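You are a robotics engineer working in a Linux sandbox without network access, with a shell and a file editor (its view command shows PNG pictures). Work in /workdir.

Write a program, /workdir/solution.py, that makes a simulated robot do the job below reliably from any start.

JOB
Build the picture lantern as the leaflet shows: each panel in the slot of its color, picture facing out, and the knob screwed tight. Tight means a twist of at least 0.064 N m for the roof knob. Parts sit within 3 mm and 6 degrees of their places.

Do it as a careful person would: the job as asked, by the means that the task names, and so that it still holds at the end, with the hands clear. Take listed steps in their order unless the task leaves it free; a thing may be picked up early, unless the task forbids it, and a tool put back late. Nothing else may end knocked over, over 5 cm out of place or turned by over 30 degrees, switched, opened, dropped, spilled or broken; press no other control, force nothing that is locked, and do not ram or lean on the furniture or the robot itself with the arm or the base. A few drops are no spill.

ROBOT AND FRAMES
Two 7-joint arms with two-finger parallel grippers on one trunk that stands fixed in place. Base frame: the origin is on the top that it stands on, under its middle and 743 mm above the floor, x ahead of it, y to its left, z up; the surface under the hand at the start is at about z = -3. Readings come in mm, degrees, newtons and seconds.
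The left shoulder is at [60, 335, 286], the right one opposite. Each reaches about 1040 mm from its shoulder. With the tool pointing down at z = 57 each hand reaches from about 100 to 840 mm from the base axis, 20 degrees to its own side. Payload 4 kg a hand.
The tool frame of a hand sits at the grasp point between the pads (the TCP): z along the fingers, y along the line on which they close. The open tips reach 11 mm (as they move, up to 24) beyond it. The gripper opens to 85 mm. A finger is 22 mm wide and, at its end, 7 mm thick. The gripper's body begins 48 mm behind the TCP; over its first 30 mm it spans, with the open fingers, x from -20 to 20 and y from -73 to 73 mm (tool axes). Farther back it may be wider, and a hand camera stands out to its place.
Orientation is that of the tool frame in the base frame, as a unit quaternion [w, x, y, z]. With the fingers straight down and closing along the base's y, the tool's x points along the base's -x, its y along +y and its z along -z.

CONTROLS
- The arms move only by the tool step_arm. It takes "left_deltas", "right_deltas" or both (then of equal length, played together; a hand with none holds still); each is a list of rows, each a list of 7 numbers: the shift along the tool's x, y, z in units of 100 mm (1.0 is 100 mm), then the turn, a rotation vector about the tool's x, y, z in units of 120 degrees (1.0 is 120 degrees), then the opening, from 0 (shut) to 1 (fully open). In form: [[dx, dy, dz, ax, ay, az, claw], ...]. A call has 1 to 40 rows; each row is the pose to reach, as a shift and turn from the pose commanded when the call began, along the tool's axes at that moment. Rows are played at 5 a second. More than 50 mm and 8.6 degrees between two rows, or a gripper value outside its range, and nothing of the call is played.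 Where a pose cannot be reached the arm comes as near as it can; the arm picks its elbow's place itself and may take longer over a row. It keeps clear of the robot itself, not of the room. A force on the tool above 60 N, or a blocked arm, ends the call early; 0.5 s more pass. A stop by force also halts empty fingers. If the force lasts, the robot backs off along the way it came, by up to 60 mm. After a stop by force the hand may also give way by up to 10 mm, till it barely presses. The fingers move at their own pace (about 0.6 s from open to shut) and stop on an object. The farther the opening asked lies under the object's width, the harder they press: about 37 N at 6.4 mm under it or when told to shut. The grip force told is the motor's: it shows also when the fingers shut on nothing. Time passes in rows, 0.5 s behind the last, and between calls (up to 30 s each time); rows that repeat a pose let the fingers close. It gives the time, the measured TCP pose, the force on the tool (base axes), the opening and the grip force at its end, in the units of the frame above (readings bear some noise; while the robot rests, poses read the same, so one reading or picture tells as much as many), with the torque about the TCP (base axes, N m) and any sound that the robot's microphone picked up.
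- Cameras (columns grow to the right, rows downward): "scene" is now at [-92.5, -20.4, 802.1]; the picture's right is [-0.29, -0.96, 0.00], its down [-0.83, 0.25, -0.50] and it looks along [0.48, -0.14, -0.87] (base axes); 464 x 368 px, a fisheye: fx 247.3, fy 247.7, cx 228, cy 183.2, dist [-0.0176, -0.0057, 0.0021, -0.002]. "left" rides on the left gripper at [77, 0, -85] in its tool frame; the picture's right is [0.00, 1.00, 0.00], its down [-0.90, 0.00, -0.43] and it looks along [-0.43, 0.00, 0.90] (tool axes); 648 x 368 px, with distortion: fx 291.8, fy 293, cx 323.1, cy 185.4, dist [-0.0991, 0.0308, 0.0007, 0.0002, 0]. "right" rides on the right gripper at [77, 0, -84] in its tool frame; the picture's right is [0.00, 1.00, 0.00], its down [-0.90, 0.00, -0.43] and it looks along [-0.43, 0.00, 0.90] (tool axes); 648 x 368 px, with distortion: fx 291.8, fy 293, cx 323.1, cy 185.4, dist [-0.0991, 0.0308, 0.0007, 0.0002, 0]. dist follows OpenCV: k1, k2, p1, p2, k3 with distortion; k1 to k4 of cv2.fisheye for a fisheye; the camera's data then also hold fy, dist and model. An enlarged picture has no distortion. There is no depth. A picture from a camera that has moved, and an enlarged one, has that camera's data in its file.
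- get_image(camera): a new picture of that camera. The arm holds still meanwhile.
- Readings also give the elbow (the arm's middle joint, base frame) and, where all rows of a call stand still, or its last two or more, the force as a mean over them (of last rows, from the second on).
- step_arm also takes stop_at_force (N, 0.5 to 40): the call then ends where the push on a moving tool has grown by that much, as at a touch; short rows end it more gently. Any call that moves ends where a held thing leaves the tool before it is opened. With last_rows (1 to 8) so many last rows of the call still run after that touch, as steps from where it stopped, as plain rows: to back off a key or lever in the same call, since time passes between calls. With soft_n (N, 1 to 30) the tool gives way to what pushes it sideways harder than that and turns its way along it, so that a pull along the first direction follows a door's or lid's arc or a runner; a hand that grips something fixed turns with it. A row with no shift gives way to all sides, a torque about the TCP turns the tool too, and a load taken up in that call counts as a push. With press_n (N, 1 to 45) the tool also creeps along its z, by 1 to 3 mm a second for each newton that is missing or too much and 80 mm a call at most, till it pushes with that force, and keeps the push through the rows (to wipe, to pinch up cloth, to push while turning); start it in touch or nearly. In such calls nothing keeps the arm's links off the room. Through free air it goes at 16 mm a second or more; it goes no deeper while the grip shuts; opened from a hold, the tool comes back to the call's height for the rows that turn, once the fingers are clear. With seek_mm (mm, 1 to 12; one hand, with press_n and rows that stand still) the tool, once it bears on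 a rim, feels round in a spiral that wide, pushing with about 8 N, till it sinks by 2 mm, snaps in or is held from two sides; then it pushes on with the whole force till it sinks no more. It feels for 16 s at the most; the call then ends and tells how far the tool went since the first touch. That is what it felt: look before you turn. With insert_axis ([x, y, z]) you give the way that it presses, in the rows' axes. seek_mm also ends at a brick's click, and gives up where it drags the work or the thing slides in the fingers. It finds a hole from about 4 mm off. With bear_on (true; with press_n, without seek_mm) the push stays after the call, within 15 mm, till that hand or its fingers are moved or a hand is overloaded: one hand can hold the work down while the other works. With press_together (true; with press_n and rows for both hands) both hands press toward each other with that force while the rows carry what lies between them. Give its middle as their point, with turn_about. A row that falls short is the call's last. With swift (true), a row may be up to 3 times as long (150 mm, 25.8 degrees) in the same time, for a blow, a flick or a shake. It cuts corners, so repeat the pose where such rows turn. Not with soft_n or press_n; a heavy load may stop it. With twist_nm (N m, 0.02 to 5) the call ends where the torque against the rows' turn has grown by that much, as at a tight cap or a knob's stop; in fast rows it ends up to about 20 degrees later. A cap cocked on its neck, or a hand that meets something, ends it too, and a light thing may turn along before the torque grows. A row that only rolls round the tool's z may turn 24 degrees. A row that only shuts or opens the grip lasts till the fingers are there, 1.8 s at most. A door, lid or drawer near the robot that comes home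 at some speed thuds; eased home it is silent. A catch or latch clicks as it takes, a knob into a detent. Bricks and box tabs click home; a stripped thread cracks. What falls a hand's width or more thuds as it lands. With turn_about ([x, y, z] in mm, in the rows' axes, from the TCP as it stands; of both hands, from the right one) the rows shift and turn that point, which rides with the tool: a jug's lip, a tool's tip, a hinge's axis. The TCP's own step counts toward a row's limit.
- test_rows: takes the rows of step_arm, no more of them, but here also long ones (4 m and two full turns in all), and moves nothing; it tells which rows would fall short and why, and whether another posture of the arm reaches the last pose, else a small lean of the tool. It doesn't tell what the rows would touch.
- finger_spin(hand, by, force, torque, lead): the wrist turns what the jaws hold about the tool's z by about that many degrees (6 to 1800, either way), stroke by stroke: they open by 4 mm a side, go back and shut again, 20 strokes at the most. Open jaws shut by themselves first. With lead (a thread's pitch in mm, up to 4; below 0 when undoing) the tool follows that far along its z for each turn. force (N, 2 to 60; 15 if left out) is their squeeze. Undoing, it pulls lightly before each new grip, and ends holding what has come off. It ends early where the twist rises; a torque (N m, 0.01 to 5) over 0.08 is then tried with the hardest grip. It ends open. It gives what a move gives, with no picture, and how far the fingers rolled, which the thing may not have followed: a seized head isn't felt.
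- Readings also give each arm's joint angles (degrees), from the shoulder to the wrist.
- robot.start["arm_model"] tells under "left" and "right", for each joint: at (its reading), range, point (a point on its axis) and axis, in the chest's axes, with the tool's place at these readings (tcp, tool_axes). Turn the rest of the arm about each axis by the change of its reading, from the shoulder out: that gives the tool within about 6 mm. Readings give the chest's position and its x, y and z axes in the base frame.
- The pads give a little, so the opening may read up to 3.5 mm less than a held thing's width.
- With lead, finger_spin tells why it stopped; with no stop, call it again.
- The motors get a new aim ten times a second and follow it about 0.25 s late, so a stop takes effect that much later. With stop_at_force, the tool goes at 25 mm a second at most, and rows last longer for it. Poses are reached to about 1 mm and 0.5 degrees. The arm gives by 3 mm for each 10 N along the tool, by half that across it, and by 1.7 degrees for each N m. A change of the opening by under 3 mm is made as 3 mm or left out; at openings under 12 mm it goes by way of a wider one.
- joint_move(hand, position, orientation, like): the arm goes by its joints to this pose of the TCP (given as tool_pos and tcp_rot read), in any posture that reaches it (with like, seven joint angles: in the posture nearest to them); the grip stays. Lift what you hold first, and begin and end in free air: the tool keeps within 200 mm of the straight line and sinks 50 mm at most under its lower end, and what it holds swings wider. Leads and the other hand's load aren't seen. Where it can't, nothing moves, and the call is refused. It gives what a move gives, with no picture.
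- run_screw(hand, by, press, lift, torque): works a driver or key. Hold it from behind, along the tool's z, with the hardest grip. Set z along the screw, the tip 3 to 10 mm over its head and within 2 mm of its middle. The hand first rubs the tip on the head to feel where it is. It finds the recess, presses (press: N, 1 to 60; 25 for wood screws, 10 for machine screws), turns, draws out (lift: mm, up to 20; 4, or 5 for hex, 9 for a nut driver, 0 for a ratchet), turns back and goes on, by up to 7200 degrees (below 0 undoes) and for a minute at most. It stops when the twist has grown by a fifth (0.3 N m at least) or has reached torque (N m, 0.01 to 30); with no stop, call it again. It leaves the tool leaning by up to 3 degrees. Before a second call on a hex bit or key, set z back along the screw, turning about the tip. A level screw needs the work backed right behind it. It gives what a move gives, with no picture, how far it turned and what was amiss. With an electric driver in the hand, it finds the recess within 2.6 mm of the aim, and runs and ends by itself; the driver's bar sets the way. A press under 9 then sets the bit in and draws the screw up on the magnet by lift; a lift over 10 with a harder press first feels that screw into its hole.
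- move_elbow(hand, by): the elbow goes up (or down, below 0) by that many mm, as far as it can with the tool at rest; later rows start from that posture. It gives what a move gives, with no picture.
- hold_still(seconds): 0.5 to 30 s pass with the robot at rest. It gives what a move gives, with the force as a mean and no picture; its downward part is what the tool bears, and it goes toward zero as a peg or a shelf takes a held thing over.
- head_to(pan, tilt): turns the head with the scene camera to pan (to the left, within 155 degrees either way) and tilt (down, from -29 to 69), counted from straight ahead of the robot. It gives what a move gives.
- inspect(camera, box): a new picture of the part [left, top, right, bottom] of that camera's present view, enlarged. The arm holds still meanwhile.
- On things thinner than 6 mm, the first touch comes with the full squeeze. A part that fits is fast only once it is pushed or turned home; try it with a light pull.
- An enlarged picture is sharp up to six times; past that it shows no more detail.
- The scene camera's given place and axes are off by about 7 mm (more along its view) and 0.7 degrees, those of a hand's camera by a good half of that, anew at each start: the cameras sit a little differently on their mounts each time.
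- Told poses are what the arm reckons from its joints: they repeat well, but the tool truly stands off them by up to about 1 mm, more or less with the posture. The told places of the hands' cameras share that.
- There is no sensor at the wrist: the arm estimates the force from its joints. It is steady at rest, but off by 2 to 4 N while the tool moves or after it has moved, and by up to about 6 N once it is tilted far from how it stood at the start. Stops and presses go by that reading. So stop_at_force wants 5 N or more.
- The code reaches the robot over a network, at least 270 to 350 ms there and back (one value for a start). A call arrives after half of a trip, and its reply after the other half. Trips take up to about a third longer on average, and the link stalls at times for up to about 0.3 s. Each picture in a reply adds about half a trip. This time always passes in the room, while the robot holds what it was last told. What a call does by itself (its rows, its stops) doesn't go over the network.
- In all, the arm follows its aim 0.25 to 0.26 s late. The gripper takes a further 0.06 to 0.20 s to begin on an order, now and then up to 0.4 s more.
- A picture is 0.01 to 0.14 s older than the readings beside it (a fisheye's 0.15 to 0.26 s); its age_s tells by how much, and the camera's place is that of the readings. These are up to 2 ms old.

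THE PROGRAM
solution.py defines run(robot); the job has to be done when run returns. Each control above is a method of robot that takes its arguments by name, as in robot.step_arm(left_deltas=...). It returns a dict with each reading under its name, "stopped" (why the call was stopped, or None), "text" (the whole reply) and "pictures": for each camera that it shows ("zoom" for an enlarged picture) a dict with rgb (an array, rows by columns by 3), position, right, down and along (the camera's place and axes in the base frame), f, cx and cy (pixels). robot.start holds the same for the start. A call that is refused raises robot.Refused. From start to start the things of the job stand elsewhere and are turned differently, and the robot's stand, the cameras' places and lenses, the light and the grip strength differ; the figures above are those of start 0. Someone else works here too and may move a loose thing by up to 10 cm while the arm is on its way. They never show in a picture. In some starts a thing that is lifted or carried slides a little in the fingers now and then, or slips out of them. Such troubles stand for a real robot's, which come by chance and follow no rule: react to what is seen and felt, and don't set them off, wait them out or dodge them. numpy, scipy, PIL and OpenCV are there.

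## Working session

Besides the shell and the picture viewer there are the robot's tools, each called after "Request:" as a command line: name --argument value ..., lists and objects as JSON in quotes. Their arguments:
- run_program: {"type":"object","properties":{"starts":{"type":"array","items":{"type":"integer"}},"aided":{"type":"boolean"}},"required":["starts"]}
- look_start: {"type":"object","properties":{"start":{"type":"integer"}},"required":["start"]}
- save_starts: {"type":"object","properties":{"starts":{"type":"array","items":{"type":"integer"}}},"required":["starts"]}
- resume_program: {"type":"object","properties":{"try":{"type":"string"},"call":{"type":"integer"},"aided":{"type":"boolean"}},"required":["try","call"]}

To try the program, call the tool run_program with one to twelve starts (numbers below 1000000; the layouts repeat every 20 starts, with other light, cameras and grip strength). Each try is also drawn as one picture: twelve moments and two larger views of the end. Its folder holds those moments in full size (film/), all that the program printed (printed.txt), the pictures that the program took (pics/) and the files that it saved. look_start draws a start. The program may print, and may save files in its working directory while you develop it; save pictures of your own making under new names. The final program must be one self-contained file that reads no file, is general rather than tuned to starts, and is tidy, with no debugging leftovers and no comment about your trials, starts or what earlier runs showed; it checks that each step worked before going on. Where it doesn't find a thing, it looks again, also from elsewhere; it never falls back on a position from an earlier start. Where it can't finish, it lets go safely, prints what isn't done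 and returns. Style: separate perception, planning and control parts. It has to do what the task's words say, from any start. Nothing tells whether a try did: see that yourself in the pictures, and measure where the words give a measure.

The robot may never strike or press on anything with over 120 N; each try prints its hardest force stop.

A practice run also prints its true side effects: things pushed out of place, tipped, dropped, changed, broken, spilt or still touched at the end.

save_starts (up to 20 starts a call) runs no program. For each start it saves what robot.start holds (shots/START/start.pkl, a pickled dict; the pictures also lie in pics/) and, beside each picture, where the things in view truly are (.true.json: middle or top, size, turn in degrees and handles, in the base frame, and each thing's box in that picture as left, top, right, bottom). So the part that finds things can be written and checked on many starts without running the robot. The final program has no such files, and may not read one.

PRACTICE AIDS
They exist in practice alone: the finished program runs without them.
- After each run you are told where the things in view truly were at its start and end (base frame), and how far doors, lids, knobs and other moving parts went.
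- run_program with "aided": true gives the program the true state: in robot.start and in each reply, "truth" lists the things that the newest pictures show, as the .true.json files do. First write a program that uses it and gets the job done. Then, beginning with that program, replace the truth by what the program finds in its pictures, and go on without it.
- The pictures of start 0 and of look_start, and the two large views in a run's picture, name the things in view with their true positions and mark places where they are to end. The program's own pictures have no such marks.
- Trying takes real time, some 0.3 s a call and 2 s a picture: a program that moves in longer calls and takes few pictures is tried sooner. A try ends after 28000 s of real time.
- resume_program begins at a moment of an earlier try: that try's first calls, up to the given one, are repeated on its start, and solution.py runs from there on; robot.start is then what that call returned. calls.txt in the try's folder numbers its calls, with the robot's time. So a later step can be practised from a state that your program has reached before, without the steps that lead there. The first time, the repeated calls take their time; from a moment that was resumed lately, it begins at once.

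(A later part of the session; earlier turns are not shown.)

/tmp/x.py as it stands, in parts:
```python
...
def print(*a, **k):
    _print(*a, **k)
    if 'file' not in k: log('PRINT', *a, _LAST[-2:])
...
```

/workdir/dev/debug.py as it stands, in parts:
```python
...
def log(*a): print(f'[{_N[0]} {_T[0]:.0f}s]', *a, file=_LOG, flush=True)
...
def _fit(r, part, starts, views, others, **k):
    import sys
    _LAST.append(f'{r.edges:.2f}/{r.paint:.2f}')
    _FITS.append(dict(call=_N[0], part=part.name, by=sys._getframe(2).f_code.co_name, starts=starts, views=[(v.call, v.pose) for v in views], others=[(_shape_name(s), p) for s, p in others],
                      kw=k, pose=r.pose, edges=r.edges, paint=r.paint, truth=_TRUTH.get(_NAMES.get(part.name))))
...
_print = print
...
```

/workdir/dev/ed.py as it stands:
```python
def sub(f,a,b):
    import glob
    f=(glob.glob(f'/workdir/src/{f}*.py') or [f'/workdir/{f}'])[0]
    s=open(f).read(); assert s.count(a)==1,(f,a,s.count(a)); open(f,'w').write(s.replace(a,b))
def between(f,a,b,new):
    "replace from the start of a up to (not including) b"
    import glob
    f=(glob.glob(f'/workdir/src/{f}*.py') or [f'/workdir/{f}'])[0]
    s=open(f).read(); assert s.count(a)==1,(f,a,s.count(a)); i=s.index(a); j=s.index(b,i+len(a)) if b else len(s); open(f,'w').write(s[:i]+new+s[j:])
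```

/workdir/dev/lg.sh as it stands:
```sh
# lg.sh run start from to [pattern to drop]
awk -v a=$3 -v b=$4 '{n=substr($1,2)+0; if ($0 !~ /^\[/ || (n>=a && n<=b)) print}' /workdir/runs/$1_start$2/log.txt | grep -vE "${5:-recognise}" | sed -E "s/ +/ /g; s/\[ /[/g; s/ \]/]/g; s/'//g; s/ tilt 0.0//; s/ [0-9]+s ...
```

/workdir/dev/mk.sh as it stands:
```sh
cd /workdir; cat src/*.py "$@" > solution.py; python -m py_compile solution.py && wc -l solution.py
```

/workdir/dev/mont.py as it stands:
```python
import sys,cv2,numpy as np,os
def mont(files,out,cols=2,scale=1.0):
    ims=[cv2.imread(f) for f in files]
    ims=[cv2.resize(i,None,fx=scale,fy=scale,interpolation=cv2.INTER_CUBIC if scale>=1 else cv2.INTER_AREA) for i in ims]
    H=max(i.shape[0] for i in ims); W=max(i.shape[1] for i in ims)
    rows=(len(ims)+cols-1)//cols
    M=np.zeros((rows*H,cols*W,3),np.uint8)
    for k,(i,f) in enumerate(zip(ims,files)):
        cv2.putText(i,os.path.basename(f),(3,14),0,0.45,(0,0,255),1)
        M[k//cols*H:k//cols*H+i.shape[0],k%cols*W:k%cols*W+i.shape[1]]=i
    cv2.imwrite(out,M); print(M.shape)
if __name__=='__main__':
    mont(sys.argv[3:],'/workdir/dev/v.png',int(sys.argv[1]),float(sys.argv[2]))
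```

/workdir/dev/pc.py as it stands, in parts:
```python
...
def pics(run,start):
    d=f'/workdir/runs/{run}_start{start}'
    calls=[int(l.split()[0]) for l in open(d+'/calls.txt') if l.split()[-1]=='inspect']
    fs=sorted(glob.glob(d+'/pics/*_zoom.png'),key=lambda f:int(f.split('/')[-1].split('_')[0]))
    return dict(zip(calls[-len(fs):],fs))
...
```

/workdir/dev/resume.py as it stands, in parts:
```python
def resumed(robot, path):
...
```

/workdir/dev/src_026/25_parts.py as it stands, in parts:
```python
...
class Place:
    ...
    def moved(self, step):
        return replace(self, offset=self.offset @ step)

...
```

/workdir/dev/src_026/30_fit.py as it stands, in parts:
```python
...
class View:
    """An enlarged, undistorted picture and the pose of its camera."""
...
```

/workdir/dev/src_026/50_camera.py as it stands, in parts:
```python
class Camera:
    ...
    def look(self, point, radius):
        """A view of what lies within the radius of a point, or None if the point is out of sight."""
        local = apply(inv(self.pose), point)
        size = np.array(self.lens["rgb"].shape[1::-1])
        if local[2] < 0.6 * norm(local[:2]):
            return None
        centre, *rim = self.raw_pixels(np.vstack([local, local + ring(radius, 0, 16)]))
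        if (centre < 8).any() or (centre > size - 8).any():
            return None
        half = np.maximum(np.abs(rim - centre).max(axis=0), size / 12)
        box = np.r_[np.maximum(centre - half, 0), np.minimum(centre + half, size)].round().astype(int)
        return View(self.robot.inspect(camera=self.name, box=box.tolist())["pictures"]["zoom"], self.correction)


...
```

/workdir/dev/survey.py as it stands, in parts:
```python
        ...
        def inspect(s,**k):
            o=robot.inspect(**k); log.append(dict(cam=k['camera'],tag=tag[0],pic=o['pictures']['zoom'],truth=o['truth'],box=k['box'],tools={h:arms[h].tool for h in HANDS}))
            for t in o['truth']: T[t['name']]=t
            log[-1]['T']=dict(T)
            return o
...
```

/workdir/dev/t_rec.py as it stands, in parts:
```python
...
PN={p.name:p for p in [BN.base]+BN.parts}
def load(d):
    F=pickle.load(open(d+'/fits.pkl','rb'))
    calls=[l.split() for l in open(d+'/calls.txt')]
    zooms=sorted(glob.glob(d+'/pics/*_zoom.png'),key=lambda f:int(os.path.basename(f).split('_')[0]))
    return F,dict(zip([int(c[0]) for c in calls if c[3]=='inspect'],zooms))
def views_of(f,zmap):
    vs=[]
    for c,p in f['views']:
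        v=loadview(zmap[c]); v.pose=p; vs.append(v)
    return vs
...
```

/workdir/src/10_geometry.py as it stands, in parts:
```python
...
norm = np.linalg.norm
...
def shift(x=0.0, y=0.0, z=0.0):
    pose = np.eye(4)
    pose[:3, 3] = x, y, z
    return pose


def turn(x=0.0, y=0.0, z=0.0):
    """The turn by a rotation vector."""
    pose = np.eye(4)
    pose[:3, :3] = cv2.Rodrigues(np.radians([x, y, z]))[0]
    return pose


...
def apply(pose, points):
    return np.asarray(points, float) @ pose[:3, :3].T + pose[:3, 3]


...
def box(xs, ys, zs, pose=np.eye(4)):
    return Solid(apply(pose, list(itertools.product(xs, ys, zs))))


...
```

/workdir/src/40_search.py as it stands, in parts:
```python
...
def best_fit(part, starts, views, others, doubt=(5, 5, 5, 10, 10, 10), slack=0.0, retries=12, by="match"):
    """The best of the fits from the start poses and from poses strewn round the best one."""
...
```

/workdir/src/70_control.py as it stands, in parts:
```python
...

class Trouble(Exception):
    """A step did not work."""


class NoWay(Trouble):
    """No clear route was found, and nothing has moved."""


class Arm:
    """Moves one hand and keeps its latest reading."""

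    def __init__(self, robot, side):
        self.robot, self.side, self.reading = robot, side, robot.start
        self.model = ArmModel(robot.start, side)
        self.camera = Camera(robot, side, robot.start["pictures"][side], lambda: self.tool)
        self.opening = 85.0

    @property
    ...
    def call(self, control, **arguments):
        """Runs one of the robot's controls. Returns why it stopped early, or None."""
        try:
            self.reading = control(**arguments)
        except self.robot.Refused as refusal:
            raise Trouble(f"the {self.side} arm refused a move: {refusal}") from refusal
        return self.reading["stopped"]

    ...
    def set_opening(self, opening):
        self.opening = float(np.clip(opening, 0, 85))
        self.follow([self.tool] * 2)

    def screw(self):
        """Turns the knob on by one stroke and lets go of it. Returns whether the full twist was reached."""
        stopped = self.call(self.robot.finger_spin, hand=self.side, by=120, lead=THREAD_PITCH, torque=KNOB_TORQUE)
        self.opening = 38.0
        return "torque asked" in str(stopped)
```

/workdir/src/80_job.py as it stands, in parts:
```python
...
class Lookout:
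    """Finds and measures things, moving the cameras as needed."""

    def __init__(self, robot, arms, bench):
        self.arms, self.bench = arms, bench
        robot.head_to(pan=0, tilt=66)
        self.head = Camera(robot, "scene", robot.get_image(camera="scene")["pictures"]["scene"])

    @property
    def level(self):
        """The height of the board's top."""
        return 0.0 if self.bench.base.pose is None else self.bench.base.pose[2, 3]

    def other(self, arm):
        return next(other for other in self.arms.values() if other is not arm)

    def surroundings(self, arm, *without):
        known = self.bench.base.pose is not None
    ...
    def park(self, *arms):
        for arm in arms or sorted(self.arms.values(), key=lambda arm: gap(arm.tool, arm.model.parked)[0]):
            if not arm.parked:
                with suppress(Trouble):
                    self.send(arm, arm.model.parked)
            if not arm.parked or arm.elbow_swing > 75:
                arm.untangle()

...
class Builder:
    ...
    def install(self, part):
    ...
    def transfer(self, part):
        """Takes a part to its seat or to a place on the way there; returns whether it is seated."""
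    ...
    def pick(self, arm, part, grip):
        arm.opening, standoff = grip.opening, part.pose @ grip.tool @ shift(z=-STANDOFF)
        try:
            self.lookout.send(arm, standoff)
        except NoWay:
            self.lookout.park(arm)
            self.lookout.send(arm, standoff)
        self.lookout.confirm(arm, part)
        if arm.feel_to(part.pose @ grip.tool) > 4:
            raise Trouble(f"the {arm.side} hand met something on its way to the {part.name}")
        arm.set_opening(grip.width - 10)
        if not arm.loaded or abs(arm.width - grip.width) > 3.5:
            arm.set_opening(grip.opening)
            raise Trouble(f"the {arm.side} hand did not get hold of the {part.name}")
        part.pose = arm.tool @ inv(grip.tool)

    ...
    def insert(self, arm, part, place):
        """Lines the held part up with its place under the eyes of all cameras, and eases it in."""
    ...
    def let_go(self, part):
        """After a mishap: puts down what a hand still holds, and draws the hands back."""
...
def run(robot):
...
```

```bash
cd /workdir; sed -n '262,268p' runs/027_start46/calls.txt | cut -c1-300; sh dev/lg.sh 027 46 262 268 xx;  sh dev/lg.sh 027 46 300 308 xx; ls runs/027_start46/pics | wc -l; ls runs/027_start46/pics | head -5; ls runs/027_start46; cat dev/pc.py
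```

```text
262 443.6 s step_arm
263 445.2 s step_arm
264 446.6 s step_arm
265 448.4 s step_arm
266 452.0 s step_arm
267 452.3 s inspect
268 452.7 s inspect
[263] opening -6 3.8 [338.3 207.2 77.2] [1.0, 0.0, 0.0]
[264] trouble: the orange panel slipped out of the fingers
[264] PRINT Trying again: the orange panel slipped out of the fingers. [0.95/0.83, 0.90/0.82]
[266] travel left [414. 457. 306.] lean 0 [-17 10 3 96 -1 74 21]
[267] follow_base [235.3 91.5 5.8] yaw 5.1 0.95/1.00 
[268] MOVED? orange panel 0.39/0.19 
[300] recognise orange panel [475. -50.4 -1.6] yaw 9.0 tilt 69.2 0.72/0.35
[301] recognise orange panel [344.2 -344.4 -12.3] yaw 0.6 tilt 53.1 0.77/0.43
[302] recognise orange panel [418.7 106.1 51.6] yaw -174.7 tilt 144.2 0.81/0.55
[303] recognise orange panel [545.6 347. 3.5] yaw 102.8 tilt 65.0 0.51/0.30
[305] SOUND heard: thud
[305] travel left [400. 223. 198.] lean 17 [7 10 4 121 -23 44 -99]
[306] recognise orange panel [436.1 137.7 60.6] yaw 4.8 tilt 150.1 0.96/0.00
[307] travel left [375. 18. 198.] lean 17 [32 34 -38 92 36 74 45]
[308] recognise orange panel [449.6 74.8 18.9] yaw 5.0 tilt 31.1 0.92/0.00
[308] picture_side 0.008
904
000_left.json
000_left.png
000_right.json
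000_right.png
000_scene.json
calls.txt
film
film.png
fits.pkl
log.txt
pics
printed.txt
solution.py
state_119_orange.pkl
state_254_orange.pkl
state_282_orange.pkl
state_384_orange.pkl
state_422_orange.pkl
state_465_blue.pkl
state_502_yellow.pkl
state_537_green.pkl
state_571_roof.pkl
state_606_knob.pkl
state_75_tea.pkl
"""pc.py run start cols scale call... : montage of the pictures of these calls"""
import sys,glob,subprocess
def pics(run,start):
    d=f'/workdir/runs/{run}_start{start}'
    calls=[int(l.split()[0]) for l in open(d+'/calls.txt') if l.split()[-1]=='inspect']
    fs=sorted(glob.glob(d+'/pics/*_zoom.png'),key=lambda f:int(f.split('/')[-1].split('_')[0]))
    return dict(zip(calls[-len(fs):],fs))
if __name__=='__main__':
    m=pics(*sys.argv[1:3])
    subprocess.run(['python','/workdir/dev/mont.py',*sys.argv[3:5],*[m[int(c)] for c in sys.argv[5:] if int(c) in m]])
```

```bash
cd /workdir; python3 - <<'E'
import sys; sys.path.insert(0,'dev')
from pc import pics
m=pics('027','46'); print(m[261],m[267])
import glob,subprocess
a=int(m[261].split('/')[-1].split('_')[0]); b=int(m[267].split('/')[-1].split('_')[0])
fs=[f for n in range(a+1,b) for f in glob.glob(f'runs/027_start46/pics/{n:03d}_left.png')]
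print(fs)
subprocess.run(['python','dev/mont.py','3','0.65',*fs[1:4]])
E
```

```text
/workdir/runs/027_start46/pics/298_zoom.png /workdir/runs/027_start46/pics/304_zoom.png
[]Traceback (most recent call last):
  File "/workdir/dev/mont.py", line 13, in <module>
    mont(sys.argv[3:],'/workdir/dev/v.png',int(sys.argv[1]),float(sys.argv[2]))
    ~~~~^^^^^^^^^^^^^^^^^^^^^^^^^^^^^^^^^^^^^^^^^^^^^^^^^^^^^^^^^^^^^^^^^^^^^^^
  File "/workdir/dev/mont.py", line 5, in mont
    H=max(i.shape[0] for i in ims); W=max(i.shape[1] for i in ims)
ValueError: max() iterable argument is empty
```

View /workdir/dev/v.png

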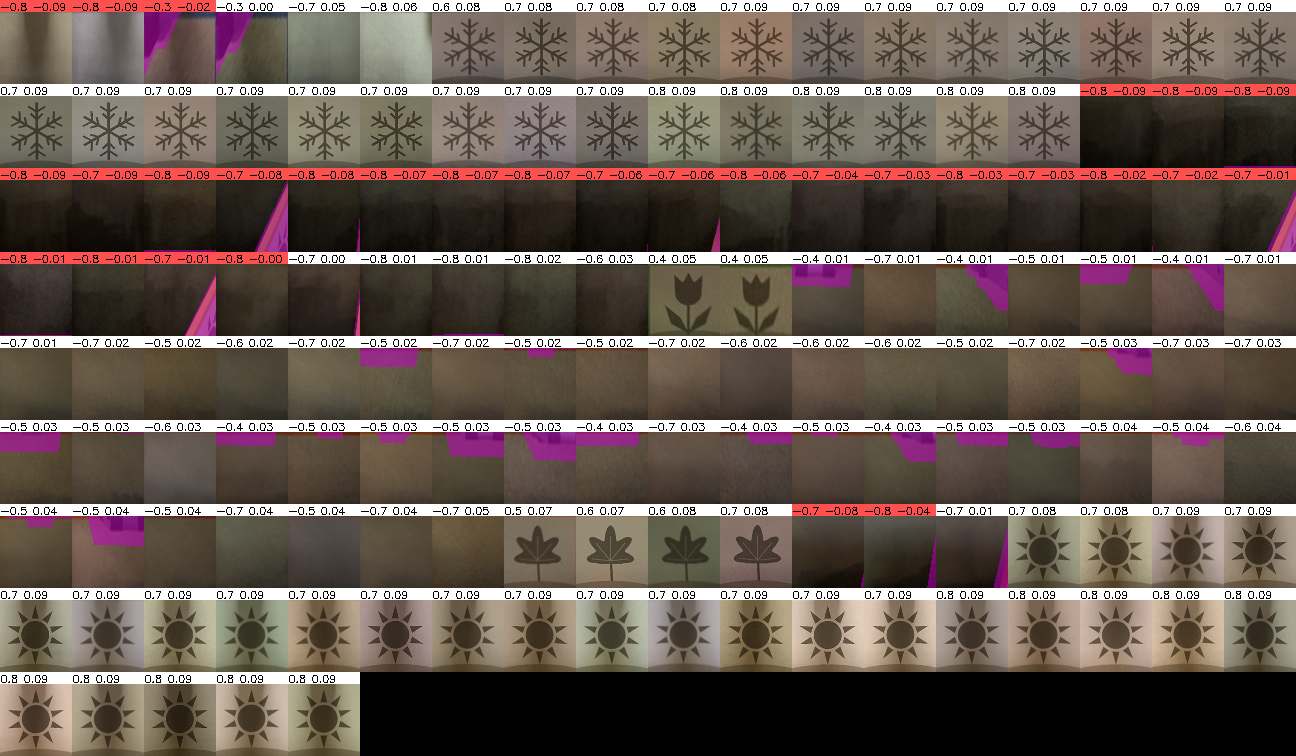

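```bash
cd /workdir; ls runs/027_start46/pics | grep -E "^(29[89]|30[0-4])_.*png" | tr '\n' ' '; cat > solution.py <<'E'
def run(robot):
    def show(r): print({k: r.get(k) for k in ('time_s','left_gripper_width','left_grip_force','left_force','stopped')})
    show(robot.start); print(robot.start.get('text'))
    show(robot.get_image(camera='left'))
    for _ in range(3): show(robot.hold_still(seconds=0.5))
    show(robot.step_arm(left_deltas=[[0,0,-0.11*k,0,0,0,0] for k in range(1,6)]))
    show(robot.get_image(camera='left'))
E
```

```text
298_zoom.png 304_zoom.png 
```

Request:
resume_program --try "027_start46" --call 264

```text
start 46: the program ran to its end; ended at 453 s after 6 calls; force stops 0; side effects: lantern leaf is still touched; picture: runs/028_start46/film.png
truly, at the start (base frame, mm): tulip panel middle [363.0, -3.0, 46.0], turned -85.0 degrees; sun panel middle [334.0, 311.0, 46.0], turned -85.0 degrees; leaf panel middle [344.0, 207.0, 46.0], turned -85.0 degrees; snowflake panel middle [372.0, -107.0, 46.0], turned -85.0 degrees; battery tea light middle [229.0, 282.0, 24.0], turned -51.0 degrees; lantern roof middle [181.0, -28.0, 32.0], turned -165.0 degrees; roof knob middle [196.0, -141.0, 18.0], turned 17.0 degrees; lantern leaflet middle [549.0, 116.0, 130.0], turned -85.0 degrees; folded yellow t-shirt middle [471.0, -331.0, 37.0], turned -84.0 degrees; folded yellow t-shirt middle [482.0, -337.0, 16.0], turned -86.0 degrees; lantern board middle [286.0, 96.0, 8.0], turned -85.0 degrees; shirts board middle [470.0, -334.0, 2.0], turned -85.0 degrees; lantern base middle [236.0, 91.0, 15.0], turned -85.0 degrees; yellow t-shirt middle [374.0, 543.0, 31.0], its own corners (two of the hem, then the upper outer ends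) [[387.0, 478.0, -1.0], [378.0, 526.0, -1.0], [471.0, 585.0, -1.0], [307.0, 482.0, -1.0]], the middle of its top edge [380.0, 622.0, -1.0], 19% lying open
truly, at the end (base frame, mm): tulip panel middle [363.0, -3.0, 46.0], turned -85.0 degrees; sun panel middle [334.0, 311.0, 46.0], turned -85.0 degrees; leaf panel middle [335.0, 207.0, 111.0], turned 95.0 degrees; snowflake panel middle [372.0, -107.0, 46.0], turned -85.0 degrees; battery tea light middle [236.0, 91.0, 37.0], turned -51.0 degrees; lantern roof middle [181.0, -28.0, 32.0], turned -165.0 degrees; roof knob middle [196.0, -141.0, 18.0], turned 17.0 degrees; lantern board middle [285.0, 96.0, 8.0], turned -85.0 degrees; lantern base middle [236.0, 91.0, 15.0], turned -85.0 degrees; lantern leaflet middle [549.0, 116.0, 130.0], turned -85.0 degrees; folded yellow t-shirt middle [471.0, -331.0, 37.0], turned -84.0 degrees; folded yellow t-shirt middle [482.0, -337.0, 16.0], turned -86.0 degrees; shirts board middle [470.0, -334.0, 2.0], turned -85.0 degrees; yellow t-shirt middle [374.0, 543.0, 31.0], its own corners (two of the hem, then the upper outer ends) [[387.0, 478.0, -1.0], [378.0, 526.0, -1.0], [471.0, 585.0, -1.0], [307.0, 482.0, -1.0]], the middle of its top edge [380.0, 622.0, -1.0], 19% lying open
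{'time_s': 446.6, 'left_gripper_width': 5.2, 'left_grip_force': 0.1, 'left_force': [1.8, -0.5, -0.8], 'stopped': None}
time_s: 446.6
left_tool_pos: [335.6, 207.0, 103.6]
left_tcp_rot: [-0.041, 0.734, -0.676, 0.04]
left_force: [1.8, -0.5, -0.8]
left_moment: [0.22, 0.22, 0.05]
left_gripper_width: 5.2
left_grip_force: 0.1
left_joint angles: [13.5, 18.0, -16.7, 134.4, 21.3, 24.2, 36.9]
left_elbow: [185.9, 304.9, 685.8]
right_tool_pos: [411.6, -464.9, 306.0]
right_tcp_rot: [0.002, 1.0, 0.0, -0.001]
right_force: [-1.1, 0.5, 0.0]
right_moment: [-0.1, -0.07, -0.12]
right_gripper_width: 85.0
right_grip_force: 0.0
right_joint angles: [-3.3, 10.1, 21.3, 96.1, -3.5, 74.5, 25.2]
right_elbow: [135.0, -340.0, 699.9]
left joints allow a turn about the tool's z of: [190.0, -310.0]
chest position: [-0.0, -0.0, 285.8]
chest axes: [[1.0, 0.0, 0.0], [0.0, 1.0, 0.0], [0.0, 0.0, 1.0]]
head pan, tilt: [0.0, 66.1]
{'time_s': None, 'left_gripper_width': None, 'left_grip_force': None, 'left_force': None, 'stopped': None}
{'time_s': 448.3, 'left_gripper_width': 3.8, 'left_grip_force': 24.2, 'left_force': [1.6, -0.3, -1.2], 'stopped': None}
{'time_s': 449.6, 'left_gripper_width': 3.8, 'left_grip_force': 24.1, 'left_force': [1.6, -0.3, -1.3], 'stopped': None}
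{'time_s': 450.9, 'left_gripper_width': 3.8, 'left_grip_force': 24.0, 'left_force': [1.5, -0.4, -1.3], 'stopped': None}
{'time_s': 452.7, 'left_gripper_width': 3.8, 'left_grip_force': 24.2, 'left_force': [1.9, 0.3, -0.6], 'stopped': None}
{'time_s': None, 'left_gripper_width': None, 'left_grip_force': None, 'left_force': None, 'stopped': None}
```

```bash
cd /workdir; for f in runs/02[3-7]*/log.txt; do grep -B3 -E "trouble: .*slipped" $f | grep -E "trouble|STOP|SOUND" | sed -E "s/ +/ /g; s/ [0-9]+s\]/]/; s/STOP step_arm stopped in row//; s/trouble: the//" | cut -c1-75 | tr '\n' '|' | sed "s#^#${f:5:11} #; s/$/\n/"; done; echo; grep -h SOUND runs/02[567]*/log.txt | sed -E 's/.*SOUND//' | sort | uniq -c; grep -l SOUND runs/02[567]*/log.txt | cut -c6-16 | tr '\n' ' '; echo; grep -h "PRINT" runs/02[567]*/log.txt | sed -E "s/.*PRINT//; s/\['.*//; s/(orange|blue|yellow|green) //; s/(left|right) //" | cut -c1-80 | sort | uniq -c
```

```text
023_start17 [160]  7 (right hand): the held thing left the tool|[160] SOUND heard: thud|[160]  right hand was stopped: stopped in row 7 (right hand): the held thin|[160]  blue panel slipped out of the fingers|[185]  31 (left hand): the held thing left the tool|[185]  left hand was stopped: stopped in row 31 (left hand): the held thing|[185]  blue panel slipped out of the fingers|
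023_start18 [329]  knob slipped out of the fingers|
023_start19 [640]  3 (right hand): the held thing left the tool|[640]  right hand was stopped: stopped in row 3 (right hand): the held thin|[640]  roof slipped out of the fingers|
023_start8/ [211]  12 (right hand): the held thing left the tool|[211] SOUND heard: thud|[211]  right hand was stopped: stopped in row 12 (right hand): the held thi|[211]  yellow panel slipped out of the fingers|
025_start24 [164]  blue panel slipped out of the fingers|
025_start25 [189]  11 (right hand): the held thing left the tool|[189] SOUND heard: thud|[189]  right hand was stopped: stopped in row 11 (right hand): the held thi|[189]  blue panel slipped out of the fingers|
025_start29 [332]  5 (left hand): the held thing left the tool|[332]  left hand was stopped: stopped in row 5 (left hand): the held thing |[332]  knob slipped out of the fingers|
025_start31 [296]  5 (left hand): the held thing left the tool|[296] SOUND heard: thud|[296]  left hand was stopped: stopped in row 5 (left hand): the held thing |[296]  roof slipped out of the fingers|
025_start39 [104]  4 (right hand): the held thing left the tool|[104]  right hand was stopped: stopped in row 4 (right hand): the held thin|[104]  tea light slipped out of the fingers|
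026_start21 [177]  13 (right hand): the held thing left the tool|[177] SOUND heard: thud|[177]  right hand was stopped: stopped in row 13 (right hand): the held thi|[177]  blue panel slipped out of the fingers|[247]  22 (left hand): the held thing left the tool|[247] SOUND heard: thud|[247]  left hand was stopped: stopped in row 22 (left hand): the held thing|[247]  blue panel slipped out of the fingers|[367]  5 (right hand): the held thing left the tool|[367]  right hand was stopped: stopped in row 5 (right hand): the held thin|[367]  blue panel slipped out of the fingers|
027_start40 [122]  4 (left hand): the held thing left the tool|[122]  left hand was stopped: stopped in row 4 (left hand): the held thing |[122]  orange panel slipped out of the fingers|
027_start44 [79]  7 (left hand): the held thing left the tool|[79]  left hand was stopped: stopped in row 7 (left hand): the held thing l|[79]  tea light slipped out of the fingers|[108]  tea light slipped out of the fingers|
027_start45 [274]  3 (left hand): the held thing left the tool|[274]  roof slipped out of the fingers|[292]  5 (left hand): the held thing left the tool|[292]  left hand was stopped: stopped in row 5 (left hand): the held thing |[292]  roof slipped out of the fingers|
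027_start46 [264]  orange panel slipped out of the fingers|
027_start49 [326]  4 (left hand): touch|[326]  knob slipped out of the fingers|

      5  heard: thud
025_start25 025_start31 026_start21 027_start46 
      1  Lowering the panel where it is: the orange panel is not where it should be. 
      2  Trying again: the hand did not get hold of the knob. 
      2  Trying again: the hand did not get hold of the panel. 
      1  Trying again: the hand fell short. 
      1  Trying again: the hand was stopped: stopped in row 18 (right hand): the force o
      3  Trying again: the knob has moved. 
      2  Trying again: the knob slipped out of the fingers. 
      1  Trying again: the panel did not go in. 
      2  Trying again: the panel does not sit right. 
      5  Trying again: the panel has moved. 
      7  Trying again: the panel slipped out of the fingers. 
      3  Trying again: the roof slipped out of the fingers. 
      7  Trying again: the tea light has moved. 
      3  Trying again: the tea light slipped out of the fingers. 
```

```bash
cd /workdir; X='recognise|travel|follow_base|picture_side|PRINT'; sh dev/lg.sh 025 24 160 182 "$X" | cut -c1-130; echo; sh dev/lg.sh 027 44 103 126 "$X"| cut -c1-130; echo; sh dev/lg.sh 027 49 318 350 "$X"| cut -c1-130
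```

```text
[161] confirm [399.1 -65.3 4.3] yaw -174.0 tilt 3.1 0.81/0.84 
[163] opening -6 4.0 [395.2 -65. 74.9] [0.6, -0.2, -0.1]
[164] trouble: the blue panel slipped out of the fingers
[165] STOP step_arm stopped in row 5 (right hand): the held thing left the tool
[168] MOVED? blue panel 0.80/0.26 
[171] locate blue panel [436.6 -74.4 15.8] yaw -173.6 tilt 34.4
[175] === transfer blue panel
[180] examine blue panel [399.3 -67.7 4.1] yaw -173.7 tilt 6.1 0.83/0.73 
[180] plan left final True c1.5 w 4 26 pitch 0 leans 6 0 to base [252.1 164.1 8.1] yaw 96.3

[104] confirm [268.7 245.8 6.4] yaw -24.3 tilt 0.7 0.81/0.71 
[106] opening 26 35.3 [269.6 246.4 37.] [1.9, 0.8, 2.7]
[107] guide 1 short [-0.69 0.01 -0.09 -0. -0. -0.] F [0.5 -1.1 -1.3] w 35.3
[108] trouble: the tea light slipped out of the fingers
[109] STOP step_arm stopped in row 1 (right hand): the held thing left the tool
[118] === transfer tea light
[124] examine tea light [251.8 128.4 22.7] yaw -104.8 tilt 9.4 0.88/0.77 
[124] plan left final True c1.6 w 36 58 pitch 0 leans 9 0 to base [256.9 128.4 19.7] yaw -159.2
[126] confirm [252.5 128.4 23.4] yaw -104.6 tilt 9.2 0.92/0.85 

[319] confirm [185.3 -162.6 5.] yaw 167.2 tilt 42.2 0.49/0.52 
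[322] opening 16 24.8 [184.4 -169.6 32.3] [0.3, -1.5, 0.6]
[323] guide 1 short [-0.4 -0.21 0.49 -0.06 -0.03 0.09] F [-0.2 -2.2 -0.4] w 24.8
[326] STOP step_arm stopped in row 4 (left hand): touch
[326] trouble: the knob slipped out of the fingers
[327] STOP step_arm stopped in row 3 (left hand): the held thing left the tool
[330] === transfer roof
[337] examine roof [217.8 158.4 75.8] yaw -4.2 tilt 0.2 0.84/0.93 
[339] measure roof [-0.23 -0.09 0.4 0.2 0.03 0.98] [0.60/0.90, 0.78/0.95] base [218.3 158.6 -0.1] yaw -5.3 
[342] === transfer knob
[347] examine knob [209.7 -6. 23.5] yaw 92.4 tilt 165.7 0.95/0.65 
[347] plan left final False c18.0 w 25.5 47.5 pitch 120 leans 46 30 to base [204. -8. 14.8] yaw 115.2 tilt 90.0
```

```bash
cd /workdir/dev; cat > e9.py <<'E'
from ed import *
between('70','''    @property
    def loaded(self):''','''    @property
    def joints(self):''','')
sub('70','''    def screw(self):''','''    def is_loaded(self):
        """Whether the fingers press on something; fingers that are still on their way tell nothing yet."""
        for _ in range(3):
            if self.width < self.opening + 2:
                break
            if self.reading[f"{self.side}_grip_force"] > 5 and "left the tool" not in str(self.reading.get("stopped")):
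                return True
            self.set_opening(self.opening)
        return False

    def screw(self):''')
s=open('/workdir/src/80_job.py').read().replace('arm.loaded','arm.is_loaded()'); open('/workdir/src/80_job.py','w').write(s)
E
python3 e9.py; cd ..; grep -n "loaded" src/*.py dev/debug.py; ls dev/*.py | tr '\n' ' '; cat dev/resume*.py 2>/dev/null | head -50
```

```text
src/70_control.py:117:    def is_loaded(self):
src/80_job.py:298:        if not arm.is_loaded() or abs(arm.width - grip.width) > 3.5:
src/80_job.py:320:        if not arm.is_loaded():
src/80_job.py:382:            if arm.is_loaded() and not (part is self.bench.knob and max(part.seat.misfit(part)) < THREAD_LENGTH + 2):
src/80_job.py:384:            if arm.is_loaded():
src/80_job.py:398:        if arm.is_loaded():
dev/base.py dev/debug.py dev/dims.py dev/dims2.py dev/drops.py dev/dv.py dev/e1.py dev/e2.py dev/e3.py dev/e4.py dev/e5.py dev/e6.py dev/e7.py dev/e8.py dev/e9.py dev/ed.py dev/mont.py dev/pc.py dev/resume.py dev/sf.py dev/st.py dev/st2.py dev/survey.py dev/t1.py dev/t146.py dev/t2.py dev/t3.py dev/t4.py dev/t5.py dev/t6.py dev/t7.py dev/t_mem.py dev/t_park.py dev/t_plan.py dev/t_plane.py dev/t_plane2.py dev/t_rec.py dev/t_seat.py dev/t_side.py dev/t_side2.py dev/t_side3.py dev/t_side4.py dev/tri.py dev/x.py 

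def resumed(robot, path):
    st = pickle.load(open(path, 'rb'))
    spy = _Spy(robot); spy.start = st['start']
    b = Builder(spy)
    r = spy.hold_still(seconds=0.5)
    for a in b.arms.values():
        a.reading = r; a.camera.correction = st['corr'][a.side]; a.opening = st['openings'][a.side]
    b.lookout.head.correction = st['corr']['scene']
    for p in [b.bench.base] + b.bench.parts: p.pose = st['poses'][p.name]
    b.pending = [p for p in b.bench.parts if p.name in st['pending']]
    _B[0] = b
    return b
```

```bash
cd /workdir/dev; cat > e10.py <<'E'
from ed import *
between('70','class Trouble(Exception):','class Arm:','''class Trouble(Exception):
    """A step did not work."""


class NoWay(Trouble):
    """No clear route was found, and nothing has moved."""


def command(robot, control, **arguments):
    """Runs one of the robot's controls and returns its reply."""
    try:
        return getattr(robot, control)(**arguments)
    except robot.Refused as refusal:
        raise Trouble(f"{control} was refused: {refusal}") from refusal


''')
between('70','''        """Runs one of the robot's controls. Returns why''','''        return self.reading["stopped"]''','''        """Runs a control that moves the arm. Returns why it stopped early, or None."""
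        self.reading = command(self.robot, control, **arguments)
''')
import re
s=open('/workdir/src/70_control.py').read(); s=re.sub(r'self\.call\(self\.robot\.(\w+),',r'self.call("\1",',s); open('/workdir/src/70_control.py','w').write(s)
sub('50','''        return View(self.robot.inspect(camera=self.name, box=box.tolist())["pictures"]["zoom"], self.correction)''','''        reply = command(self.robot, "inspect", camera=self.name, box=window.tolist())
        return View(reply["pictures"]["zoom"], self.correction)''')
sub('50','        box = np.r_','        window = np.r_')
E
python3 e10.py; cd ..; grep -n 'self.call(' src/70_control.py; sed -i "s/by=sys._getframe(2).f_code.co_name/by=sys._getframe(2).f_code.co_name/" dev/debug.py; cat > dev/t_res.py <<'E'

def run(robot):
    try:
        b = resumed(robot, '/workdir/runs/027_start46/state_254_orange.pkl')
        part = b.pending[0]
        for _ in range(3):
            try:
                if b.transfer(part): break
            except Trouble as t:
                print(t); b.let_go(part)
        b.lookout.park()
    except Exception: log(traceback.format_exc()); _print('CRASH')
E
grep -n "board_turn" dev/resume.py; sh dev/mk.sh dev/debug.py dev/resume.py dev/t_res.py
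```

```text
74:            if stopped := self.call("step_arm", **{f"{self.side}_deltas": rows.tolist()}, **options):
100:            self.call("move_elbow", hand=self.side, by=200)
114:        self.call("joint_move", hand=self.side, position=goal[:3, 3].tolist(), like=self.model.posture(goal).tolist(),
134:        stopped = self.call("finger_spin", hand=self.side, by=120, lead=THREAD_PITCH, torque=KNOB_TORQUE)
1789 solution.py
```

Request:
resume_program --try "027_start46" --call 254

```text
start 46: the program ran to its end; ended at 498 s after 36 calls; force stops 0; side effects: none; picture: runs/029_start46/film.png
truly, at the start (base frame, mm): tulip panel middle [363.0, -3.0, 46.0], turned -85.0 degrees; sun panel middle [334.0, 311.0, 46.0], turned -85.0 degrees; leaf panel middle [344.0, 207.0, 46.0], turned -85.0 degrees; snowflake panel middle [372.0, -107.0, 46.0], turned -85.0 degrees; battery tea light middle [229.0, 282.0, 24.0], turned -51.0 degrees; lantern roof middle [181.0, -28.0, 32.0], turned -165.0 degrees; roof knob middle [196.0, -141.0, 18.0], turned 17.0 degrees; lantern leaflet middle [549.0, 116.0, 130.0], turned -85.0 degrees; folded yellow t-shirt middle [471.0, -331.0, 37.0], turned -84.0 degrees; folded yellow t-shirt middle [482.0, -337.0, 16.0], turned -86.0 degrees; lantern board middle [286.0, 96.0, 8.0], turned -85.0 degrees; shirts board middle [470.0, -334.0, 2.0], turned -85.0 degrees; lantern base middle [236.0, 91.0, 15.0], turned -85.0 degrees; yellow t-shirt middle [374.0, 543.0, 31.0], its own corners (two of the hem, then the upper outer ends) [[387.0, 478.0, -1.0], [378.0, 526.0, -1.0], [471.0, 585.0, -1.0], [307.0, 482.0, -1.0]], the middle of its top edge [380.0, 622.0, -1.0], 19% lying open
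truly, at the end (base frame, mm): tulip panel middle [362.0, -3.0, 46.0], turned -85.0 degrees; sun panel middle [334.0, 311.0, 46.0], turned -85.0 degrees; leaf panel middle [270.0, 95.0, 50.0], turned 96.0 degrees; snowflake panel middle [372.0, -107.0, 46.0], turned -85.0 degrees; battery tea light middle [235.0, 91.0, 37.0], turned -51.0 degrees; lantern roof middle [181.0, -28.0, 32.0], turned -165.0 degrees; roof knob middle [196.0, -141.0, 18.0], turned 17.0 degrees; yellow t-shirt middle [374.0, 543.0, 31.0], its own corners (two of the hem, then the upper outer ends) [[387.0, 478.0, -1.0], [378.0, 526.0, -1.0], [471.0, 585.0, -1.0], [307.0, 482.0, -1.0]], the middle of its top edge [380.0, 622.0, -1.0], 19% lying open; folded yellow t-shirt middle [471.0, -331.0, 37.0], turned -84.0 degrees; folded yellow t-shirt middle [482.0, -337.0, 16.0], turned -86.0 degrees; shirts board middle [470.0, -334.0, 2.0], turned -85.0 degrees; lantern leaflet middle [549.0, 116.0, 130.0], turned -85.0 degrees
```

```bash
cd /workdir; sh dev/lg.sh 029 46 0 40 'recognise|travel' | cut -c1-140; cat > dev/t_flip.py <<'E'

def run(robot):
    "wrong-side test: the first examination is made to get the picture side wrong"
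    try:
        b = resumed(robot, '/workdir/runs/027_start46/state_254_orange.pkl')
        part = b.pending[0]; ex = b.lookout.examine; n = [0]
        def wrong(p):
            ex(p); n[0] += 1
            if n[0] == 1: p.pose = p.pose @ turn(z=180)
        b.lookout.examine = wrong
        b.install(part)
        b.lookout.park()
    except Exception: log(traceback.format_exc()); _print('CRASH')
E
sh dev/mk.sh dev/debug.py dev/resume.py dev/t_flip.py
```

```text
[3] === transfer orange panel
[8] picture_side -1.299
[8] examine orange panel [345.6 208.6 6.1] yaw 4.9 tilt 6.2 0.95/0.82 
[8] plan right final True c0.6 w 4 26 pitch 0 leans 6 0 to base [271.2 94.7 9.8] yaw 5.1
[11] confirm [346.5 208.6 6.9] yaw 4.9 tilt 6.4 0.93/0.64 
[15] opening -6 3.8 [338.8 207.6 76.4] [-0.5, -1.1, -0.8]
[16] guide 1 short [-0.26 -0.41 0.19 -0.01 -0. -0.16] F [0. -0.2 -0.7] w 3.8
[21] measure orange panel [9.76 -0.99 52.24 -0.25 -0.07 -0.3] [0.87/0.97, 0.90/0.90] base [235.4 91.9 5.8] yaw 5.1 
[22] guide 2 short [0.24 0.56 -0.66 0.16 -0.01 -0.3] F [0.6 0.2 0.3] w 3.8
[25] measure orange panel [0.06 0.46 16.86 0.21 -0.12 -0.43] [0.84/0.94, 0.91/0.89] base [235.5 91.8 5.8] yaw 5.1 
[26] guide 22 short [-0.12 0.47 1.86 -0.02 0.14 0.05] F [-0.6 -0.4 3.1] w 3.8
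[29] measure orange panel [-0.03 0.13 0.49 -0.11 0.19 -0.25] [0.83/0.99, 0.93/0.87] base [235.1 91.5 5.8] yaw 5.5 
[30] opening 15 14.7 [271.2 95.1 78.6] [0.7, -0.2, 0.4]
[34] picture_side 1.097
[34] measure orange panel [0.09 0.15 0.28 -0.06 -2.43 -0.16] [0.86/0.74, 0.89/0.86] base [235.2 91.6 5.8] yaw 5.5 
1790 solution.py
```

Request:
resume_program --try "027_start46" --call 254

```text
start 46: the program ran to its end; ended at 595 s after 87 calls; force stops 0; side effects: none; picture: runs/030_start46/film.png
truly, at the start (base frame, mm): tulip panel middle [363.0, -3.0, 46.0], turned -85.0 degrees; sun panel middle [334.0, 311.0, 46.0], turned -85.0 degrees; leaf panel middle [344.0, 207.0, 46.0], turned -85.0 degrees; snowflake panel middle [372.0, -107.0, 46.0], turned -85.0 degrees; battery tea light middle [229.0, 282.0, 24.0], turned -51.0 degrees; lantern roof middle [181.0, -28.0, 32.0], turned -165.0 degrees; roof knob middle [196.0, -141.0, 18.0], turned 17.0 degrees; lantern leaflet middle [549.0, 116.0, 130.0], turned -85.0 degrees; folded yellow t-shirt middle [471.0, -331.0, 37.0], turned -84.0 degrees; folded yellow t-shirt middle [482.0, -337.0, 16.0], turned -86.0 degrees; lantern board middle [286.0, 96.0, 8.0], turned -85.0 degrees; shirts board middle [470.0, -334.0, 2.0], turned -85.0 degrees; lantern base middle [236.0, 91.0, 15.0], turned -85.0 degrees; yellow t-shirt middle [374.0, 543.0, 31.0], its own corners (two of the hem, then the upper outer ends) [[387.0, 478.0, -1.0], [378.0, 526.0, -1.0], [471.0, 585.0, -1.0], [307.0, 482.0, -1.0]], the middle of its top edge [380.0, 622.0, -1.0], 19% lying open
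truly, at the end (base frame, mm): tulip panel middle [362.0, -3.0, 46.0], turned -85.0 degrees; sun panel middle [334.0, 311.0, 46.0], turned -85.0 degrees; leaf panel middle [272.0, 94.0, 50.0], turned 95.0 degrees; snowflake panel middle [372.0, -107.0, 46.0], turned -85.0 degrees; battery tea light middle [236.0, 92.0, 37.0], turned -52.0 degrees; lantern roof middle [181.0, -28.0, 32.0], turned -165.0 degrees; roof knob middle [196.0, -141.0, 18.0], turned 17.0 degrees; yellow t-shirt middle [374.0, 543.0, 31.0], its own corners (two of the hem, then the upper outer ends) [[387.0, 478.0, -1.0], [378.0, 526.0, -1.0], [471.0, 585.0, -1.0], [307.0, 482.0, -1.0]], the middle of its top edge [380.0, 622.0, -1.0], 19% lying open; folded yellow t-shirt middle [471.0, -331.0, 37.0], turned -84.0 degrees; folded yellow t-shirt middle [482.0, -337.0, 16.0], turned -86.0 degrees; shirts board middle [470.0, -334.0, 2.0], turned -85.0 degrees; lantern leaflet middle [549.0, 116.0, 130.0], turned -85.0 degrees
Trying again: the orange panel does not sit right.
```

```bash
cd /workdir; cat > dev/t_up.py <<'E'
import sys; sys.argv=['x','/workdir/src']
exec(open('/workdir/dev/t_rec.py').read().split("if __name__")[0])
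np.set_printoptions(precision=2, suppress=True, legacy='1.25')
rows={}
for d in sorted(glob.glob('/workdir/runs/02[567]*')):
    F,zmap=load(d)
    for i,f in enumerate(F):
        if 'panel' not in f['part']: continue
        p=PN[f['part']]; mid=apply(f['pose'],p.shape.middle)
        if f['by']=='measure' and 'slack' not in f['kw'] and F[i-1]['part']=='base':
            n,tool=min([(n,q) for n,q in f['others'] if n.startswith('gripper')],key=lambda t:norm(t[1][:3,3]-mid))
            if int(n[8:-1])<8: continue
            kind='seat '+f['part']
        elif f['by'] in('examine','look_from_two_sides') and f['edges']>0.75 and f['paint']>0.6: kind='exam'
        else: continue
        oth=[(eval(n),q) for n,q in f['others']]; vs=views_of(f,zmap); kw={**f['kw'],'retries':0}
        a=best_fit(p,[f['pose']],vs,oth,**kw); b=best_fit(p,[f['pose']@shift(z=80)@turn(x=180)],vs,oth,**kw)
        rows.setdefault(kind,[]).append(a.match-b.match)
for k,v in sorted(rows.items()): print(k,len(v),np.sort(v)[:6],np.median(v).round(2))
E
python3 dev/t_up.py
```

```text
exam 136 [0.06 0.09 0.12 0.13 0.14 0.14] 0.19
seat blue panel 31 [0.03 0.05 0.05 0.05 0.06 0.06] 0.07
seat green panel 31 [0.01 0.02 0.06 0.06 0.06 0.07] 0.09
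seat orange panel 30 [0.07 0.08 0.08 0.09 0.09 0.09] 0.11
seat yellow panel 30 [0.02 0.03 0.03 0.03 0.03 0.03] 0.06
```

```bash
cd /workdir; sh dev/mk.sh dev/debug.py; rm -rf dev/src_031; cp -r src dev/src_031
```

```text
1763 solution.py
```

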